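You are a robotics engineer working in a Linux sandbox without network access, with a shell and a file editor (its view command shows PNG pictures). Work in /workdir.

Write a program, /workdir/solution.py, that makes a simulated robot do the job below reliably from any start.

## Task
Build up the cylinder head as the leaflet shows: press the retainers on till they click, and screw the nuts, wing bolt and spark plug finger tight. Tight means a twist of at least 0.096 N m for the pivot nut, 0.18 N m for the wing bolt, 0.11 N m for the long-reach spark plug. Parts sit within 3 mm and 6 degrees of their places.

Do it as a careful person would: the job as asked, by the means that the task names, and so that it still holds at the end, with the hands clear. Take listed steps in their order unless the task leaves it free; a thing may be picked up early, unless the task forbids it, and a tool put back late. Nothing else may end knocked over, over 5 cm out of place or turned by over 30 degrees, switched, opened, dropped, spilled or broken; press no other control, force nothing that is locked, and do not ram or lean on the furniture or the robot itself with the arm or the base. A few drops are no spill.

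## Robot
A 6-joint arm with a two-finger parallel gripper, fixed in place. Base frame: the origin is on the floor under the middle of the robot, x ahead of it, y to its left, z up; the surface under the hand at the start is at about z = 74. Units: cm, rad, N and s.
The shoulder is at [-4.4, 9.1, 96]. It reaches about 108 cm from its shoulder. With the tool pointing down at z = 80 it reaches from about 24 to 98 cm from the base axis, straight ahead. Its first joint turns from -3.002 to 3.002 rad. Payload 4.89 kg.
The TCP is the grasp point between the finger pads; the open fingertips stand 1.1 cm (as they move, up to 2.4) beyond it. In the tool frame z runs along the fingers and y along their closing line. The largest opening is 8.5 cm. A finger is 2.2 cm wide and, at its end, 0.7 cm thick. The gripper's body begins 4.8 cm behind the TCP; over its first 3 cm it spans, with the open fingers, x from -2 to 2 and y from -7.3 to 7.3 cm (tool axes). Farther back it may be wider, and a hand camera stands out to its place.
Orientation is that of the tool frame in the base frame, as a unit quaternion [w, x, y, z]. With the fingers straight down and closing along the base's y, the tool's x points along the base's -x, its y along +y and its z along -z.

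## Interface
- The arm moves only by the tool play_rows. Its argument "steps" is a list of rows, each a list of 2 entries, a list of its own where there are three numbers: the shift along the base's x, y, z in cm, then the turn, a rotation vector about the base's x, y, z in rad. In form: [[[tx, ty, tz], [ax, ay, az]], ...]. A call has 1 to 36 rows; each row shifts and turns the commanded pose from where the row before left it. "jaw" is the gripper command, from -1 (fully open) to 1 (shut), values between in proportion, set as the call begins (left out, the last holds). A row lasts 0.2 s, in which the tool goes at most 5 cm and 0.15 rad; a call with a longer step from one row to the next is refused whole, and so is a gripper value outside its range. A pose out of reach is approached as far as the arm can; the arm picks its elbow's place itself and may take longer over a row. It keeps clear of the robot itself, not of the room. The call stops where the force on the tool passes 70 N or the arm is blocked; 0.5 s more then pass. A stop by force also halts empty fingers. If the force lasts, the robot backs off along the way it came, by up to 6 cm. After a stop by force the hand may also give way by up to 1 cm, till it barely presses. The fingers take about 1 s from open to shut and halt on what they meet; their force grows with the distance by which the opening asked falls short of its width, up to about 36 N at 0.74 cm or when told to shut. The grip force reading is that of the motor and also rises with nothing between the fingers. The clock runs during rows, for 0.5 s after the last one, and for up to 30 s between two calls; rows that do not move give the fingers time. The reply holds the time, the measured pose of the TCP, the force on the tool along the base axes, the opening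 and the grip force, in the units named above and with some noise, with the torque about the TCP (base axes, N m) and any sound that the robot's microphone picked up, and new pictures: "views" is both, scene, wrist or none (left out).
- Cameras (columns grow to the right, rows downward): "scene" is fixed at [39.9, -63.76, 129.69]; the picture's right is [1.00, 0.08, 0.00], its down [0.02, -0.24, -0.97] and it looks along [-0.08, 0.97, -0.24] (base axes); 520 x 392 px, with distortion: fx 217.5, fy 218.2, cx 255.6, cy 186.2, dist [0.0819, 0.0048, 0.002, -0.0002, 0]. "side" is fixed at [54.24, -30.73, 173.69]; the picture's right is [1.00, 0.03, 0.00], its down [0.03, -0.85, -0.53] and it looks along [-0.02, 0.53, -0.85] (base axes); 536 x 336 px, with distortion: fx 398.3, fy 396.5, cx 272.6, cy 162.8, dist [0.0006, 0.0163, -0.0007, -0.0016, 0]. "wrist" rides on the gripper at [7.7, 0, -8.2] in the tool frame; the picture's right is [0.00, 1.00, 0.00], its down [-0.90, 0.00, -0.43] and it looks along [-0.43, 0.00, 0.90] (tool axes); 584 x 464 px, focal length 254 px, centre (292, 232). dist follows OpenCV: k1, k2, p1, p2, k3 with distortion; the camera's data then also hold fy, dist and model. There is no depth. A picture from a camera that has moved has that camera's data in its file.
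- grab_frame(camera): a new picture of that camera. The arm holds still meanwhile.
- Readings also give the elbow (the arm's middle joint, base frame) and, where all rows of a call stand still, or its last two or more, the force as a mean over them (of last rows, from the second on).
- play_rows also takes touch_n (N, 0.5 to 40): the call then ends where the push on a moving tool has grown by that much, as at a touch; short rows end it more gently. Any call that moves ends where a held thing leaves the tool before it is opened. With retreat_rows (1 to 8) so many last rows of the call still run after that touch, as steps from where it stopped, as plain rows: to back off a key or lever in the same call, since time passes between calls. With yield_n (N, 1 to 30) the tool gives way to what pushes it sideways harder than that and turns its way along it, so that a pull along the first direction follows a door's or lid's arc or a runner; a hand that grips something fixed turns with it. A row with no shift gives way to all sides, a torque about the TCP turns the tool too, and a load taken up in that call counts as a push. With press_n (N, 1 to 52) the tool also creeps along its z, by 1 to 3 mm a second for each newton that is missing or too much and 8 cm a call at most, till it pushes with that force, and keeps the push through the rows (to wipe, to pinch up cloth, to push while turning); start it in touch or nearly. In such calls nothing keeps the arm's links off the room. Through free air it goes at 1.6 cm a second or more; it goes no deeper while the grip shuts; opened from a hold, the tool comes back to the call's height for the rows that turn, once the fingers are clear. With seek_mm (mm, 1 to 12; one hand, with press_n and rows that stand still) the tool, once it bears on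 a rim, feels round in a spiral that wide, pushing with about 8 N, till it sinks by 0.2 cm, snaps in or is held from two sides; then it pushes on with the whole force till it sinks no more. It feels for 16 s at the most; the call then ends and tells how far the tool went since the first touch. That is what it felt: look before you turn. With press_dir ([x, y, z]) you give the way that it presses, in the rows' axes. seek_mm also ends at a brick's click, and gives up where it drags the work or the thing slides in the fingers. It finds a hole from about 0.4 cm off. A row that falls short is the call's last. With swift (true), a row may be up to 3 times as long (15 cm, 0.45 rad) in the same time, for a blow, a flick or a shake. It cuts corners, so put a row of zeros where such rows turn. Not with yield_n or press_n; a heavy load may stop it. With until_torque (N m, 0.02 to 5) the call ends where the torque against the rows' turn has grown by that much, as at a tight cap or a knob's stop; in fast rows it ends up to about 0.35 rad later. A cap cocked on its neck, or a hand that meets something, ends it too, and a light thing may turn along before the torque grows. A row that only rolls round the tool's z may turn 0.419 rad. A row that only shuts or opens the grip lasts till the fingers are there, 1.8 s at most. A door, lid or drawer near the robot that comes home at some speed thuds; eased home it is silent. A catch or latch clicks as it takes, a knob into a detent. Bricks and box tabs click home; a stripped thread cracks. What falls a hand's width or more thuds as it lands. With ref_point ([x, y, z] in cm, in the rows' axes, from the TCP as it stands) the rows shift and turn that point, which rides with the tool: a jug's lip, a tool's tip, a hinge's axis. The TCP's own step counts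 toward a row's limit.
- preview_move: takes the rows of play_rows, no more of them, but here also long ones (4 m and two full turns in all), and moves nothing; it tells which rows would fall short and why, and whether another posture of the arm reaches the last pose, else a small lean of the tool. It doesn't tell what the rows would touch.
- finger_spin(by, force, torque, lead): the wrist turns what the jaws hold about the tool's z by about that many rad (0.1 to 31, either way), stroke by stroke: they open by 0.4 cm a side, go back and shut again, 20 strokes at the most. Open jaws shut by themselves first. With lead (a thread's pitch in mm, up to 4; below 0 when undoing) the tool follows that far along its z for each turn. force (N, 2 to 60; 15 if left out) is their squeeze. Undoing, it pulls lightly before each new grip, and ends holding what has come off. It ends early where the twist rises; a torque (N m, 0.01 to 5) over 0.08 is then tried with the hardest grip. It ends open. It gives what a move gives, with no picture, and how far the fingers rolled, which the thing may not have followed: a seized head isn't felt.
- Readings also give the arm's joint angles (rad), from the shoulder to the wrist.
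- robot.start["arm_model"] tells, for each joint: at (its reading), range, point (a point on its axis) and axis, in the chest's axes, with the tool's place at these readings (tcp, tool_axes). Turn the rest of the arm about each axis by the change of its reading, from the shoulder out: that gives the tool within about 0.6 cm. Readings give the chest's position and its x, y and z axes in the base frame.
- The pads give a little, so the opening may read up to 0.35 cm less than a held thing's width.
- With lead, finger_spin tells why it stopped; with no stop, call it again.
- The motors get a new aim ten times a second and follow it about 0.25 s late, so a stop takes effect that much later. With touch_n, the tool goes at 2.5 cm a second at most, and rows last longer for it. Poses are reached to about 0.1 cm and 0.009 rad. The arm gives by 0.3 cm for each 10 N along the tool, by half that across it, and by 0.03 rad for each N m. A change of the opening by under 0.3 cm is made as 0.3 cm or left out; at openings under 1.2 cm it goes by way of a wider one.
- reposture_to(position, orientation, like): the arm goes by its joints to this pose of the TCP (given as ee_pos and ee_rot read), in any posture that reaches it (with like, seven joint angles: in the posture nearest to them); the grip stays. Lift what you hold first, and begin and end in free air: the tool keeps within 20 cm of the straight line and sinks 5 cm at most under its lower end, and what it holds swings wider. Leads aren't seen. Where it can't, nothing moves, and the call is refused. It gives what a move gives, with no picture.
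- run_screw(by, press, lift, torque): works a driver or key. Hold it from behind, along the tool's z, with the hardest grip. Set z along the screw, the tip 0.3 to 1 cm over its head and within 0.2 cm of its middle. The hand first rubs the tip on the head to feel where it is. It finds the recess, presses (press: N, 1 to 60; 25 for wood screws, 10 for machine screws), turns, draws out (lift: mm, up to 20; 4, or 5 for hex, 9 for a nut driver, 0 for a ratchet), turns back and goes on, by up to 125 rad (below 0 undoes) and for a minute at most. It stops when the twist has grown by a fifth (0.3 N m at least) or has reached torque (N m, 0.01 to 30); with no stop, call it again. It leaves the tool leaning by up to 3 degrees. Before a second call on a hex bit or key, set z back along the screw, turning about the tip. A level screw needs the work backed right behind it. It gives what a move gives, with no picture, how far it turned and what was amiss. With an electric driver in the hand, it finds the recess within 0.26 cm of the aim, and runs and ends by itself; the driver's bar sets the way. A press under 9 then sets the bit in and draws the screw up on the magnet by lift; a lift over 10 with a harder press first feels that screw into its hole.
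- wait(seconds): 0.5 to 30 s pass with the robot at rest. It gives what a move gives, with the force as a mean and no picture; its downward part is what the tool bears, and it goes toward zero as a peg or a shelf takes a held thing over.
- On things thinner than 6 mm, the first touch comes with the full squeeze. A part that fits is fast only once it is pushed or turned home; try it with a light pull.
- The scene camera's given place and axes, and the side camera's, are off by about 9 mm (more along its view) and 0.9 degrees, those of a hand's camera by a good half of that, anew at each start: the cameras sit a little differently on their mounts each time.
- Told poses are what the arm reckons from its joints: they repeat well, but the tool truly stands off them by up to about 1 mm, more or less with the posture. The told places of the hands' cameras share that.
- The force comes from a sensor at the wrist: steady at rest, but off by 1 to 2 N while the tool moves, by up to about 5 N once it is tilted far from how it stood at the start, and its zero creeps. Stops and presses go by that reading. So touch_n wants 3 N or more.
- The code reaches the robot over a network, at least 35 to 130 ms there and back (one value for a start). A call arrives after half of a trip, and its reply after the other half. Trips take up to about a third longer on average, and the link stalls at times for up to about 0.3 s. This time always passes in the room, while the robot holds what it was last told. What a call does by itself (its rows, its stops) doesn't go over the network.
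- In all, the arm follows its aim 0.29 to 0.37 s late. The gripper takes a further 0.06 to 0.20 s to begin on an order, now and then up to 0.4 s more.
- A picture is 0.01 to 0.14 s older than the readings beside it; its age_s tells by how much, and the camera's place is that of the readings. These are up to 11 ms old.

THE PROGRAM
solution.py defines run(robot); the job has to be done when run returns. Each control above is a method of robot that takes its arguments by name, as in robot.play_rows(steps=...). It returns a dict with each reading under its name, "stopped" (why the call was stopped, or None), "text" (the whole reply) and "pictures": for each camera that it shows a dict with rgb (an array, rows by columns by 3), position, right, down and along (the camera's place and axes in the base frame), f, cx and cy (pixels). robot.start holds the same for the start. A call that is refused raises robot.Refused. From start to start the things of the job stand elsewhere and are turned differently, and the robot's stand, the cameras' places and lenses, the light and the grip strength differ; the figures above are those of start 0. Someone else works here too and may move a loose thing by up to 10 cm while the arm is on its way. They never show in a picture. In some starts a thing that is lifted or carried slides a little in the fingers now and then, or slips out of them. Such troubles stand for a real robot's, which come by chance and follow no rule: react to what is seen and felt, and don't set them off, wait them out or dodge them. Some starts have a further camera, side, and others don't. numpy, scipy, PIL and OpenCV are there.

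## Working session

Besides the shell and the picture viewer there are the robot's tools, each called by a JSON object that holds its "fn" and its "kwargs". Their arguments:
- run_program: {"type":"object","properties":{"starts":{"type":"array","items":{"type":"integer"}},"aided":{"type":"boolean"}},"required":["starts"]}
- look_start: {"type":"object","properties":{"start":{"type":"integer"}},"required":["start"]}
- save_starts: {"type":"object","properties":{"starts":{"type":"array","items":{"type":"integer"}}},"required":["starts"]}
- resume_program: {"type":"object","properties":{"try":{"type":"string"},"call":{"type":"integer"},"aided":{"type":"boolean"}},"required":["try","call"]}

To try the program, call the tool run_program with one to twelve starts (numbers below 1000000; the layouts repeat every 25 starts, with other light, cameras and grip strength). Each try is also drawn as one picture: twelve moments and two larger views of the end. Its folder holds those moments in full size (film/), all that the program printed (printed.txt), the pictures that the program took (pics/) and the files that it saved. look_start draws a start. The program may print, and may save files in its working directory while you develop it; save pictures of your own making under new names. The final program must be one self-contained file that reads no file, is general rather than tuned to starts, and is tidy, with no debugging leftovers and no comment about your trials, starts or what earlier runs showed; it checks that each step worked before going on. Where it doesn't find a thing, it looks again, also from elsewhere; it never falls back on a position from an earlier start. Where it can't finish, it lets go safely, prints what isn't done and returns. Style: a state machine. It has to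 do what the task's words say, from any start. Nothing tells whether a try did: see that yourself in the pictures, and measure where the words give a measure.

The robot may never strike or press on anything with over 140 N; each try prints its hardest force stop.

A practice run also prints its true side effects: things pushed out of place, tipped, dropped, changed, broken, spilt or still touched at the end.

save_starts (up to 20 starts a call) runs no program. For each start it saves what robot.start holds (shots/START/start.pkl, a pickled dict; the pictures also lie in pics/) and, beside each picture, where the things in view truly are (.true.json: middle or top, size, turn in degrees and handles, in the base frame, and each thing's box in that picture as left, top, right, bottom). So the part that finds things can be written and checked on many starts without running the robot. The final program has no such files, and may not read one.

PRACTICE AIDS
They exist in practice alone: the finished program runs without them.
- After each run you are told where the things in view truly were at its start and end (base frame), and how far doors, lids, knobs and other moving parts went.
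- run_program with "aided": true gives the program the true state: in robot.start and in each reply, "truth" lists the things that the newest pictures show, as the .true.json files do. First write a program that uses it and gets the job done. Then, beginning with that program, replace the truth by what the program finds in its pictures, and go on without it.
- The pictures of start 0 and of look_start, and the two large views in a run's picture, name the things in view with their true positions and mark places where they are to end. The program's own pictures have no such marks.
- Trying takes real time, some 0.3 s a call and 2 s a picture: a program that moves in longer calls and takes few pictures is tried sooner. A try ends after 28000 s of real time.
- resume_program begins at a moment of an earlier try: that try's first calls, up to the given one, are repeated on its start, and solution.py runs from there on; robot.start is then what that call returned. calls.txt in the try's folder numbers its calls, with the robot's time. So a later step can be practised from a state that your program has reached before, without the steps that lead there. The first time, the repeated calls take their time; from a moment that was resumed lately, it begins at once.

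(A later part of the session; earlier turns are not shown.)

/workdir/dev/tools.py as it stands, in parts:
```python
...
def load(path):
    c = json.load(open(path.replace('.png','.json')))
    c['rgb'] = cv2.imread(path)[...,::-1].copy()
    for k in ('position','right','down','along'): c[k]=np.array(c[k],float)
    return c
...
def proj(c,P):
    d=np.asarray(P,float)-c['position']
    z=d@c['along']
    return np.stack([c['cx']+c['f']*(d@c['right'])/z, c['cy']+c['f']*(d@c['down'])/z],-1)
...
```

{"fn": "run_program", "kwargs": {"starts": [125,101,102,103,104,105,106,107,108,109,110,111], "aided": true}}

```text
start 125: the program ran to its end; ended at 187 s after 102 calls; force stops 0; side effects: none; picture: runs/029_start125/film.png
truly, at the start (base frame, cm): green valve spring middle [75.7, 4.5, 75.2], turned 123.0 degrees; push rod middle [75.0, 29.7, 79.2], turned -45.0 degrees; rocker arm middle [62.8, 48.8, 74.7], turned -51.0 degrees; green valve spring middle [35.9, 28.8, 75.2], turned -144.0 degrees; push rod middle [78.1, 26.5, 79.2], turned -45.0 degrees; rocker arm middle [68.6, 42.4, 74.7], turned 113.0 degrees; cork cover gasket middle [33.3, 50.0, 75.5], turned -46.0 degrees; red rocker cover middle [39.6, 67.1, 78.0], turned 28.0 degrees; spring retainer middle [66.8, 20.0, 74.5], turned -3.0 degrees; pivot nut middle [68.6, 26.3, 74.6], turned 177.0 degrees; spring retainer middle [65.8, 30.2, 74.5], turned -15.0 degrees; pivot nut middle [72.4, 22.2, 74.6], turned -101.0 degrees; wing bolt middle [90.0, 22.8, 74.7], turned 177.0 degrees; long-reach spark plug middle [81.7, 6.2, 75.0], turned -138.0 degrees; cylinder head leaflet middle [76.7, 57.1, 87.3], turned -45.0 degrees
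truly, at the end (base frame, cm): green valve spring middle [75.7, 4.5, 75.2], turned 123.0 degrees; push rod middle [75.0, 29.7, 79.2], turned -45.0 degrees; rocker arm middle [62.8, 48.8, 74.7], turned -51.0 degrees; green valve spring middle [35.9, 28.8, 75.2], turned -144.0 degrees; push rod middle [78.1, 26.5, 79.2], turned -45.0 degrees; rocker arm middle [68.6, 42.4, 74.7], turned 113.0 degrees; cork cover gasket middle [33.3, 50.0, 75.5], turned -46.0 degrees; red rocker cover middle [39.6, 67.1, 78.0], turned 28.0 degrees; spring retainer middle [66.8, 20.0, 74.5], turned -3.0 degrees; pivot nut middle [68.6, 26.3, 74.6], turned 177.0 degrees; spring retainer middle [65.8, 30.2, 74.5], turned -15.0 degrees; pivot nut middle [72.4, 22.2, 74.6], turned -101.0 degrees; wing bolt middle [90.0, 22.8, 74.7], turned 177.0 degrees; long-reach spark plug middle [81.7, 6.2, 75.0], turned -138.0 degrees; cylinder head leaflet middle [76.7, 57.1, 87.3], turned -45.0 degrees
done 52 187.4

start 101: the program ran to its end; ended at 192 s after 104 calls; force stops 0; side effects: none; picture: runs/029_start101/film.png
truly, at the start (base frame, cm): green valve spring middle [59.6, -33.2, 75.2], turned -158.0 degrees; push rod middle [79.0, -42.0, 79.2], turned -90.0 degrees; rocker arm middle [64.6, -39.5, 74.7], turned 96.0 degrees; green valve spring middle [60.5, -45.9, 75.2], turned 30.0 degrees; push rod middle [79.0, -46.5, 79.2], turned -90.0 degrees; rocker arm middle [86.0, -55.4, 74.7], turned 4.0 degrees; cork cover gasket middle [64.0, 1.0, 75.5], turned -90.0 degrees; red rocker cover middle [81.7, 6.2, 78.0], turned 118.0 degrees; spring retainer middle [50.5, -29.9, 74.5], turned -67.0 degrees; pivot nut middle [62.0, -57.7, 74.6], turned 73.0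 degrees; spring retainer middle [87.3, -45.1, 74.5], turned 55.0 degrees; pivot nut middle [71.6, -38.6, 74.6], turned 125.0 degrees; wing bolt middle [79.8, -23.0, 74.7], turned -6.0 degrees; long-reach spark plug middle [78.6, -62.1, 75.0], turned -106.0 degrees
truly, at the end (base frame, cm): green valve spring middle [59.6, -33.2, 75.2], turned -158.0 degrees; push rod middle [79.0, -42.0, 79.2], turned -90.0 degrees; rocker arm middle [64.6, -39.5, 74.7], turned 96.0 degrees; green valve spring middle [60.5, -45.9, 75.2], turned 30.0 degrees; push rod middle [79.0, -46.5, 79.2], turned -90.0 degrees; rocker arm middle [86.0, -55.4, 74.7], turned 4.0 degrees; cork cover gasket middle [64.0, 1.0, 75.5], turned -90.0 degrees; red rocker cover middle [81.7, 6.2, 78.0], turned 118.0 degrees; spring retainer middle [50.5, -29.9, 74.5], turned -67.0 degrees; pivot nut middle [62.0, -57.7, 74.6], turned 73.0 degrees; spring retainer middle [87.3, -45.1, 74.5], turned 55.0 degrees; pivot nut middle [71.6, -38.6, 74.6], turned 125.0 degrees; wing bolt middle [79.8, -23.0, 74.7], turned -6.0 degrees; long-reach spark plug middle [78.6, -62.1, 75.0], turned -106.0 degrees; cylinder head leaflet middle [100.9, -22.0, 87.3], turned -90.0 degrees
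done 53 192.0

start 102: the program ran to its end; ended at 194 s after 106 calls; force stops 0; side effects: none; picture: runs/029_start102/film.png
truly, at the start (base frame, cm): green valve spring middle [79.4, -42.8, 75.2], turned 48.0 degrees; push rod middle [69.0, -27.0, 79.2], turned -90.0 degrees; rocker arm middle [45.3, -17.0, 74.7], turned 118.0 degrees; green valve spring middle [73.1, -4.9, 75.2], turned -130.0 degrees; push rod middle [69.0, -31.5, 79.2], turned -90.0 degrees; rocker arm middle [61.2, -24.1, 74.7], turned 93.0 degrees; cork cover gasket middle [54.0, 16.0, 75.5], turned -90.0 degrees; red rocker cover middle [76.7, 23.7, 78.0], turned 103.0 degrees; spring retainer middle [53.5, -22.0, 74.5], turned 133.0 degrees; pivot nut middle [51.0, -31.7, 74.6], turned -88.0 degrees; spring retainer middle [58.0, -38.1, 74.5], turned -149.0 degrees; pivot nut middle [36.8, -19.2, 74.6], turned 73.0 degrees; wing bolt middle [58.0, -59.2, 74.7], turned -139.0 degrees; long-reach spark plug middle [46.1, -45.9, 75.0], turned -77.0 degrees
truly, at the end (base frame, cm): green valve spring middle [79.4, -42.8, 75.2], turned 48.0 degrees; push rod middle [69.0, -27.0, 79.2], turned -90.0 degrees; rocker arm middle [45.3, -17.0, 74.7], turned 118.0 degrees; green valve spring middle [73.1, -4.9, 75.2], turned -130.0 degrees; push rod middle [69.0, -31.5, 79.2], turned -90.0 degrees; rocker arm middle [61.2, -24.1, 74.7], turned 93.0 degrees; cork cover gasket middle [54.0, 16.0, 75.5], turned -90.0 degrees; red rocker cover middle [76.7, 23.7, 78.0], turned 103.0 degrees; spring retainer middle [53.5, -22.0, 74.5], turned 133.0 degrees; pivot nut middle [51.0, -31.7, 74.6], turned -88.0 degrees; spring retainer middle [58.0, -38.1, 74.5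], turned -149.0 degrees; pivot nut middle [36.8, -19.2, 74.6], turned 73.0 degrees; wing bolt middle [58.0, -59.2, 74.7], turned -139.0 degrees; long-reach spark plug middle [46.1, -45.9, 75.0], turned -77.0 degrees; cylinder head leaflet middle [88.5, -10.0, 87.3], turned -85.0 degrees
done 54 194.4

start 103: the program ran to its end; ended at 175 s after 102 calls; force stops 0; side effects: none; picture: runs/029_start103/film.png
truly, at the start (base frame, cm): green valve spring middle [39.8, -5.4, 75.2], turned 104.0 degrees; push rod middle [69.0, -32.0, 79.2], turned -90.0 degrees; rocker arm middle [41.6, -38.1, 74.7], turned -180.0 degrees; green valve spring middle [51.5, -22.4, 75.2], turned 40.0 degrees; push rod middle [69.0, -36.5, 79.2], turned -90.0 degrees; rocker arm middle [74.8, -47.4, 74.7], turned -139.0 degrees; cork cover gasket middle [54.3, 10.9, 75.5], turned -90.0 degrees; red rocker cover middle [72.6, 14.1, 78.0], turned 128.0 degrees; spring retainer middle [54.0, -55.0, 74.5], turned -94.0 degrees; pivot nut middle [48.1, -9.2, 74.6], turned -81.0 degrees; spring retainer middle [42.7, -16.4, 74.5], turned 36.0 degrees; pivot nut middle [58.5, -39.2, 74.6], turned -91.0 degrees; wing bolt middle [44.2, -49.3, 74.7], turned -150.0 degrees; long-reach spark plug middle [67.9, -14.7, 75.8], turned -175.0 degrees; cylinder head leaflet middle [88.0, -19.3, 87.3], turned -88.0 degrees
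truly, at the end (base frame, cm): green valve spring middle [39.8, -5.4, 75.2], turned 104.0 degrees; push rod middle [69.0, -32.0, 79.2], turned -90.0 degrees; rocker arm middle [41.6, -38.1, 74.7], turned -180.0 degrees; green valve spring middle [51.5, -22.4, 75.2], turned 40.0 degrees; push rod middle [69.0, -36.5, 79.2], turned -90.0 degrees; rocker arm middle [74.8, -47.4, 74.7], turned -139.0 degrees; cork cover gasket middle [54.3, 10.9, 75.5], turned -90.0 degrees; red rocker cover middle [72.6, 14.1, 78.0], turned 128.0 degrees; spring retainer middle [54.0, -55.0, 74.5], turned -94.0 degrees; pivot nut middle [48.1, -9.2, 74.6], turned -81.0 degrees; spring retainer middle [42.7, -16.4, 74.5], turned 36.0 degrees; pivot nut middle [58.5, -39.2, 74.6], turned -91.0 degrees; wing bolt middle [44.2, -49.3, 74.7], turned -150.0 degrees; long-reach spark plug middle [67.9, -14.7, 75.8], turned -175.0 degrees
done 52 174.6

start 104: the program ran to its end; ended at 189 s after 106 calls; force stops 0; side effects: none; picture: runs/029_start104/film.png
truly, at the start (base frame, cm): green valve spring middle [50.0, 64.5, 75.2], turned 147.0 degrees; push rod middle [64.3, 40.3, 79.2], turned -45.0 degrees; rocker arm middle [68.2, 21.9, 74.7], turned 65.0 degrees; green valve spring middle [59.9, 46.2, 75.2], turned 112.0 degrees; push rod middle [67.5, 37.1, 79.2], turned -45.0 degrees; rocker arm middle [41.3, 30.7, 74.7], turned -103.0 degrees; cork cover gasket middle [23.3, 60.1, 75.5], turned -45.0 degrees; red rocker cover middle [35.4, 69.7, 78.0], turned 25.0 degrees; spring retainer middle [51.9, 25.4, 74.5], turned -97.0 degrees; pivot nut middle [70.0, 14.6, 74.6], turned -90.0 degrees; spring retainer middle [62.6, 27.5, 74.5], turned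 -71.0 degrees; pivot nut middle [80.1, 41.9, 74.6], turned -135.0 degrees; wing bolt middle [55.4, 36.6, 74.7], turned 125.0 degrees; long-reach spark plug middle [66.6, 32.6, 75.0], turned 35.0 degrees
truly, at the end (base frame, cm): green valve spring middle [50.0, 64.5, 75.2], turned 147.0 degrees; push rod middle [64.3, 40.3, 79.2], turned -45.0 degrees; rocker arm middle [68.2, 21.9, 74.7], turned 65.0 degrees; green valve spring middle [59.9, 46.2, 75.2], turned 112.0 degrees; push rod middle [67.5, 37.1, 79.2], turned -45.0 degrees; rocker arm middle [41.3, 30.7, 74.7], turned -103.0 degrees; cork cover gasket middle [23.3, 60.1, 75.5], turned -45.0 degrees; red rocker cover middle [33.0, 75.3, 78.0], turned 25.0 degrees; spring retainer middle [51.9, 25.4, 74.5], turned -97.0 degrees; pivot nut middle [70.0, 14.6, 74.6], turned -90.0 degrees; spring retainer middle [62.6, 27.5, 74.5], turned -71.0 degrees; pivot nut middle [80.1, 41.9, 74.6], turned -135.0 degrees; wing bolt middle [55.4, 36.6, 74.7], turned 125.0 degrees; long-reach spark plug middle [66.6, 32.6, 75.0], turned 35.0 degrees
done 54 189.1

start 105: the program ran to its end; ended at 192 s after 106 calls; force stops 0; side effects: none; picture: runs/029_start105/film.png
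truly, at the start (base frame, cm): green valve spring middle [42.7, 34.1, 75.2], turned 114.0 degrees; push rod middle [67.9, 36.8, 79.2], turned -45.0 degrees; rocker arm middle [55.2, 56.4, 74.7], turned 40.0 degrees; green valve spring middle [29.0, 43.4, 75.2], turned 16.0 degrees; push rod middle [71.1, 33.6, 79.2], turned -45.0 degrees; rocker arm middle [63.2, 52.1, 74.7], turned 34.0 degrees; cork cover gasket middle [26.6, 57.3, 75.5], turned -40.0 degrees; red rocker cover middle [29.1, 76.6, 78.0], turned 60.0 degrees; spring retainer middle [67.9, 43.5, 74.5], turned 10.0 degrees; pivot nut middle [69.6, 19.3, 74.6], turned -99.0 degrees; spring retainer middle [52.8, 27.3, 74.5], turned -50.0 degrees; pivot nut middle [61.4, 36.8, 74.6], turned -135.0 degrees; wing bolt middle [73.6, 45.7, 74.7], turned -136.0 degrees; long-reach spark plug middle [66.6, 14.8, 75.0], turned 27.0 degrees
truly, at the end (base frame, cm): green valve spring middle [42.7, 34.1, 75.2], turned 114.0 degrees; push rod middle [67.9, 36.8, 79.2], turned -45.0 degrees; rocker arm middle [55.2, 56.4, 74.7], turned 40.0 degrees; green valve spring middle [29.0, 43.4, 75.2], turned 16.0 degrees; push rod middle [71.1, 33.6, 79.2], turned -45.0 degrees; rocker arm middle [63.2, 52.1, 74.7], turned 34.0 degrees; cork cover gasket middle [26.6, 57.3, 75.5], turned -40.0 degrees; red rocker cover middle [29.1, 76.6, 78.0], turned 60.0 degrees; spring retainer middle [67.9, 43.5, 74.5], turned 10.0 degrees; pivot nut middle [69.6, 19.3, 74.6], turned -99.0 degrees; spring retainer middle [52.8, 27.3, 74.5], turned -50.0 degrees; wing bolt middle [73.6, 45.7, 74.7], turned -136.0 degrees; long-reach spark plug middle [66.6, 14.8, 75.0], turned 27.0 degrees; cylinder head leaflet middle [69.2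, 66.4, 87.3], turned -45.0 degrees
done 54 192.3

start 106: the program ran to its end; ended at 217 s after 105 calls; force stops 0; side effects: none; picture: runs/029_start106/film.png
truly, at the start (base frame, cm): green valve spring middle [72.3, 23.7, 75.2], turned -1.0 degrees; push rod middle [75.0, 36.8, 79.2], turned -45.0 degrees; rocker arm middle [45.7, 37.5, 74.7], turned 4.0 degrees; green valve spring middle [83.1, 13.6, 75.2], turned -58.0 degrees; push rod middle [78.1, 33.6, 79.2], turned -45.0 degrees; rocker arm middle [96.1, 26.7, 74.7], turned 164.0 degrees; cork cover gasket middle [33.9, 56.6, 75.5], turned -45.0 degrees; red rocker cover middle [48.8, 65.3, 78.0], turned -151.0 degrees; spring retainer middle [71.8, 49.7, 74.5], turned -34.0 degrees; pivot nut middle [64.9, 35.9, 74.6], turned 39.0 degrees; spring retainer middle [89.3, 37.2, 74.5], turned -104.0 degrees; pivot nut middle [66.5, 3.7, 74.6], turned -130.0 degrees; wing bolt middle [63.4, 26.6, 74.7], turned -63.0 degrees; long-reach spark plug middle [63.2, 11.2, 75.0], turned 128.0 degrees
truly, at the end (base frame, cm): green valve spring middle [72.3, 23.7, 75.2], turned -1.0 degrees; push rod middle [75.0, 36.8, 79.2], turned -45.0 degrees; rocker arm middle [45.7, 37.5, 74.7], turned 4.0 degrees; green valve spring middle [83.1, 13.6, 75.2], turned -58.0 degrees; push rod middle [78.1, 33.6, 79.2], turned -45.0 degrees; rocker arm middle [96.1, 26.7, 74.7], turned 164.0 degrees; cork cover gasket middle [33.9, 56.6, 75.5], turned -45.0 degrees; red rocker cover middle [48.8, 65.3, 78.0], turned -151.0 degrees; spring retainer middle [71.8, 49.7, 74.5], turned -34.0 degrees; pivot nut middle [64.9, 35.9, 74.6], turned 39.0 degrees; spring retainer middle [89.3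, 37.2, 74.5], turned -104.0 degrees; pivot nut middle [66.5, 3.7, 74.6], turned -130.0 degrees; wing bolt middle [63.4, 26.6, 74.7], turned -63.0 degrees; long-reach spark plug middle [63.2, 11.2, 75.0], turned 128.0 degrees
done 53 216.8

start 107: the program ran to its end; ended at 202 s after 103 calls; force stops 0; side effects: none; picture: runs/029_start107/film.png
truly, at the start (base frame, cm): green valve spring middle [60.2, 37.8, 75.2], turned -6.0 degrees; push rod middle [75.0, 43.8, 79.2], turned -45.0 degrees; rocker arm middle [60.8, 63.6, 74.7], turned 72.0 degrees; green valve spring middle [64.7, 42.4, 75.2], turned -140.0 degrees; push rod middle [78.1, 40.7, 79.2], turned -45.0 degrees; rocker arm middle [72.5, 27.8, 74.7], turned -108.0 degrees; cork cover gasket middle [33.8, 63.9, 75.5], turned -41.0 degrees; red rocker cover middle [47.6, 71.6, 78.0], turned 169.0 degrees; spring retainer middle [45.3, 45.5, 74.5], turned 33.0 degrees; pivot nut middle [76.9, 54.7, 74.6], turned 174.0 degrees; spring retainer middle [70.5, 53.7, 74.5], turned -131.0 degrees; pivot nut middle [50.8, 41.2, 74.6], turned -9.0 degrees; wing bolt middle [53.7, 19.7, 74.7], turned -136.0 degrees; long-reach spark plug middle [55.9, 25.8, 75.0], turned 59.0 degrees
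truly, at the end (base frame, cm): green valve spring middle [60.2, 37.8, 75.2], turned -6.0 degrees; push rod middle [75.0, 43.8, 79.2], turned -45.0 degrees; rocker arm middle [60.8, 63.6, 74.7], turned 72.0 degrees; green valve spring middle [64.7, 42.4, 75.2], turned -140.0 degrees; push rod middle [78.1, 40.7, 79.2], turned -45.0 degrees; rocker arm middle [72.5, 27.8, 74.7], turned -108.0 degrees; cork cover gasket middle [33.8, 63.9, 75.5], turned -41.0 degrees; red rocker cover middle [47.6, 71.6, 78.0], turned 169.0 degrees; spring retainer middle [45.3, 45.5, 74.5], turned 33.0 degrees; pivot nut middle [76.9, 54.7, 74.6], turned 174.0 degrees; spring retainer middle [70.5, 53.7, 74.5], turned -131.0 degrees; pivot nut middle [50.8, 41.2, 74.6], turned -9.0 degrees; wing bolt middle [53.7, 19.7, 74.7], turned -136.0 degrees; long-reach spark plug middle [55.9, 25.8, 75.0], turned 59.0 degrees
done 52 202.2

start 108: the program ran to its end; ended at 185 s after 102 calls; force stops 0; side effects: none; picture: runs/029_start108/film.png
truly, at the start (base frame, cm): green valve spring middle [41.3, -13.7, 75.2], turned -154.0 degrees; push rod middle [69.0, -32.0, 79.2], turned -90.0 degrees; rocker arm middle [74.5, -54.5, 74.7], turned -31.0 degrees; green valve spring middle [74.9, -47.4, 75.2], turned -18.0 degrees; push rod middle [69.0, -36.5, 79.2], turned -90.0 degrees; rocker arm middle [45.1, -5.9, 74.7], turned 10.0 degrees; cork cover gasket middle [54.0, 11.0, 75.5], turned -90.0 degrees; red rocker cover middle [70.9, 16.1, 78.0], turned 129.0 degrees; spring retainer middle [58.5, -30.8, 74.5], turned -117.0 degrees; pivot nut middle [52.1, -32.3, 74.6], turned -86.0 degrees; spring retainer middle [77.1, -32.0, 74.5], turned -46.0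 degrees; pivot nut middle [48.4, -34.2, 74.6], turned 153.0 degrees; wing bolt middle [74.6, -8.6, 74.7], turned 33.0 degrees; long-reach spark plug middle [60.0, -48.4, 75.0], turned 23.0 degrees
truly, at the end (base frame, cm): green valve spring middle [41.3, -13.7, 75.2], turned -154.0 degrees; push rod middle [69.0, -32.0, 79.2], turned -90.0 degrees; rocker arm middle [74.5, -54.5, 74.7], turned -31.0 degrees; green valve spring middle [74.9, -47.4, 75.2], turned -18.0 degrees; push rod middle [69.0, -36.5, 79.2], turned -90.0 degrees; rocker arm middle [45.1, -5.9, 74.7], turned 10.0 degrees; cork cover gasket middle [54.0, 11.0, 75.5], turned -90.0 degrees; red rocker cover middle [70.9, 16.1, 78.0], turned 129.0 degrees; spring retainer middle [58.5, -30.8, 74.5], turned -117.0 degrees; pivot nut middle [52.1, -32.3, 74.6], turned -86.0 degrees; spring retainer middle [77.1, -32.0, 74.5], turned -46.0 degrees; pivot nut middle [48.4, -34.2, 74.6], turned 153.0 degrees; wing bolt middle [74.6, -8.6, 74.7], turned 33.0 degrees; long-reach spark plug middle [60.0, -48.4, 75.0], turned 23.0 degrees; cylinder head leaflet middle [90.9, -12.0, 87.3], turned -90.0 degrees
done 52 185.3

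start 109: the program ran to its end; ended at 185 s after 106 calls; force stops 0; side effects: none; picture: runs/029_start109/film.png
truly, at the start (base frame, cm): green valve spring middle [72.2, 8.2, 75.2], turned -72.0 degrees; push rod middle [69.0, -22.0, 79.2], turned -90.0 degrees; rocker arm middle [46.2, 3.1, 74.7], turned -170.0 degrees; green valve spring middle [64.6, 11.9, 75.2], turned -109.0 degrees; push rod middle [69.0, -26.5, 79.2], turned -90.0 degrees; rocker arm middle [73.8, -10.9, 74.7], turned 82.0 degrees; cork cover gasket middle [54.0, 21.0, 75.5], turned -90.0 degrees; red rocker cover middle [71.3, 24.5, 78.0], turned 70.0 degrees; spring retainer middle [66.2, -47.9, 74.5], turned 147.0 degrees; pivot nut middle [56.5, -36.9, 74.6], turned -108.0 degrees; spring retainer middle [74.7, -17.0, 74.5], turned 22.0 degrees; pivot nut middle [49.2, -25.2, 74.6], turned 28.0 degrees; wing bolt middle [58.2, -27.7, 74.7], turned -3.0 degrees; long-reach spark plug middle [62.3, -30.5, 75.3], turned 87.0 degrees
truly, at the end (base frame, cm): green valve spring middle [72.2, 8.2, 75.2], turned -72.0 degrees; push rod middle [69.0, -22.0, 79.2], turned -90.0 degrees; rocker arm middle [46.2, 3.1, 74.7], turned -170.0 degrees; green valve spring middle [64.6, 11.9, 75.2], turned -109.0 degrees; push rod middle [69.0, -26.5, 79.2], turned -90.0 degrees; rocker arm middle [73.8, -10.9, 74.7], turned 82.0 degrees; cork cover gasket middle [54.0, 21.0, 75.5], turned -90.0 degrees; red rocker cover middle [71.3, 24.5, 78.0], turned 70.0 degrees; spring retainer middle [66.2, -47.9, 74.5], turned 147.0 degrees; pivot nut middle [56.5, -36.9, 74.6], turned -108.0 degrees; spring retainer middle [74.7, -17.0, 74.5], turned 22.0 degrees; pivot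 nut middle [49.2, -25.2, 74.6], turned 28.0 degrees; wing bolt middle [58.2, -27.7, 74.7], turned -3.0 degrees; long-reach spark plug middle [62.3, -30.5, 75.3], turned 87.0 degrees
done 54 184.9

start 110: the program ran to its end; ended at 187 s after 102 calls; force stops 0; side effects: none; picture: runs/029_start110/film.png
truly, at the start (base frame, cm): green valve spring middle [44.1, -30.3, 75.2], turned -43.0 degrees; push rod middle [69.0, -27.0, 79.2], turned -90.0 degrees; rocker arm middle [70.0, -21.5, 74.7], turned -71.0 degrees; green valve spring middle [77.9, -39.8, 75.2], turned -163.0 degrees; push rod middle [69.0, -31.5, 79.2], turned -90.0 degrees; rocker arm middle [38.3, -16.8, 74.7], turned -34.0 degrees; cork cover gasket middle [54.0, 16.0, 75.5], turned -90.0 degrees; red rocker cover middle [68.8, 17.4, 78.0], turned 37.0 degrees; spring retainer middle [84.1, -37.0, 74.5], turned -38.0 degrees; pivot nut middle [44.2, -15.5, 74.6], turned 95.0 degrees; spring retainer middle [76.0, -34.7, 74.5], turned 104.0 degrees; pivot nut middle [54.5, -27.2, 74.6], turned 84.0 degrees; wing bolt middle [59.6, -28.8, 74.7], turned 6.0 degrees; long-reach spark plug middle [51.6, -16.7, 75.0], turned 31.0 degrees; cylinder head leaflet middle [90.9, -7.0, 87.3], turned -90.0 degrees
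truly, at the end (base frame, cm): green valve spring middle [44.1, -30.3, 75.2], turned -43.0 degrees; push rod middle [69.0, -27.0, 79.2], turned -90.0 degrees; rocker arm middle [70.0, -21.5, 74.7], turned -71.0 degrees; green valve spring middle [77.9, -39.8, 75.2], turned -163.0 degrees; push rod middle [69.0, -31.5, 79.2], turned -90.0 degrees; rocker arm middle [38.3, -16.8, 74.7], turned -34.0 degrees; cork cover gasket middle [54.0, 16.0, 75.5], turned -90.0 degrees; red rocker cover middle [68.8, 17.4, 78.0], turned 37.0 degrees; spring retainer middle [84.1, -37.0, 74.5], turned -38.0 degrees; pivot nut middle [44.2, -15.5, 74.6], turned 95.0 degrees; spring retainer middle [76.0, -34.7, 74.5], turned 104.0 degrees; pivot nut middle [54.5, -27.2, 74.6], turned 84.0 degrees; wing bolt middle [59.6, -28.8, 74.7], turned 6.0 degrees; long-reach spark plug middle [51.6, -16.7, 75.0], turned 31.0 degrees
done 52 187.4

start 111: the program ran to its end; ended at 192 s after 100 calls; force stops 0; side effects: none; picture: runs/029_start111/film.png
truly, at the start (base frame, cm): green valve spring middle [57.1, -38.2, 75.2], turned -125.0 degrees; push rod middle [69.0, -32.0, 79.2], turned -90.0 degrees; rocker arm middle [81.7, -49.1, 74.7], turned -121.0 degrees; green valve spring middle [35.6, -43.3, 75.2], turned 38.0 degrees; push rod middle [69.0, -36.5, 79.2], turned -90.0 degrees; rocker arm middle [75.3, -17.5, 74.7], turned -60.0 degrees; cork cover gasket middle [54.0, 11.0, 75.5], turned -90.0 degrees; red rocker cover middle [70.0, 5.5, 78.0], turned 60.0 degrees; spring retainer middle [83.2, -37.3, 74.5], turned -128.0 degrees; pivot nut middle [55.1, -27.5, 74.6], turned 1.0 degrees; spring retainer middle [74.4, -30.5, 74.5], turned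 41.0 degrees; pivot nut middle [68.0, -24.9, 74.6], turned -72.0 degrees; wing bolt middle [60.6, -59.8, 74.7], turned 151.0 degrees; long-reach spark plug middle [43.7, -27.2, 75.0], turned 24.0 degrees
truly, at the end (base frame, cm): green valve spring middle [57.1, -38.2, 75.2], turned -125.0 degrees; push rod middle [69.0, -32.0, 79.2], turned -90.0 degrees; rocker arm middle [81.7, -49.1, 74.7], turned -121.0 degrees; green valve spring middle [35.6, -43.3, 75.2], turned 38.0 degrees; push rod middle [69.0, -36.5, 79.2], turned -90.0 degrees; rocker arm middle [75.3, -17.5, 74.7], turned -60.0 degrees; cork cover gasket middle [54.0, 11.0, 75.5], turned -90.0 degrees; red rocker cover middle [70.0, 5.5, 78.0], turned 60.0 degrees; spring retainer middle [83.2, -37.3, 74.5], turned -128.0 degrees; pivot nut middle [55.1, -27.5, 74.6], turned 1.0 degrees; spring retainer middle [74.4, -30.5, 74.5], turned 41.0 degrees; pivot nut middle [68.0, -24.9, 74.6], turned -72.0 degrees; wing bolt middle [60.6, -59.8, 74.7], turned 151.0 degrees; long-reach spark plug middle [43.7, -27.2, 75.0], turned 24.0 degrees
done 51 192.2
```

```bash
cd /workdir; du -sh runs/029_start101
```

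```text
65M	runs/029_start101
```

```bash
cd /workdir
cat > dev/crops.py <<'E'
import sys,pickle,glob; sys.path.insert(0,'dev')
from tools import *
kinds=sys.argv[1].split(','); R=int(sys.argv[2]); S=float(sys.argv[3]); N=int(sys.argv[4])
rows=[]
files=sorted(glob.glob('runs/029_*/data.pkl'))[:N]
DS=[pickle.load(open(f,'rb'))['D'] for f in files]
for k in kinds:
  for tag in ('above','pre'):
    row=[]
    for D in DS:
        d=[d for d in D if d['tag']==tag+' '+k]
        if not d: row.append(np.zeros((int(2*R*S),int(2*R*S),3),np.uint8)); continue
        d=d[0]; c={a:np.array(b) for a,b in d['pic'].items()}
        u,v=proj(c,d['target'])
        im=cv2.getRectSubPix(c['rgb'],(2*R,2*R),(u,v))
        row.append(cv2.resize(im,(int(2*R*S),int(2*R*S)),interpolation=cv2.INTER_CUBIC))
    rows.append(np.hstack(row))
cv2.imwrite('/tmp/a.png',np.vstack(rows)[...,::-1])
E
python dev/crops.py spring,retainer,nut,rod 36 2.2 12; cp /tmp/a.png /tmp/b.png; python dev/crops.py rocker,bolt,plug 90 1.3 8
```

```text
(no output)
```

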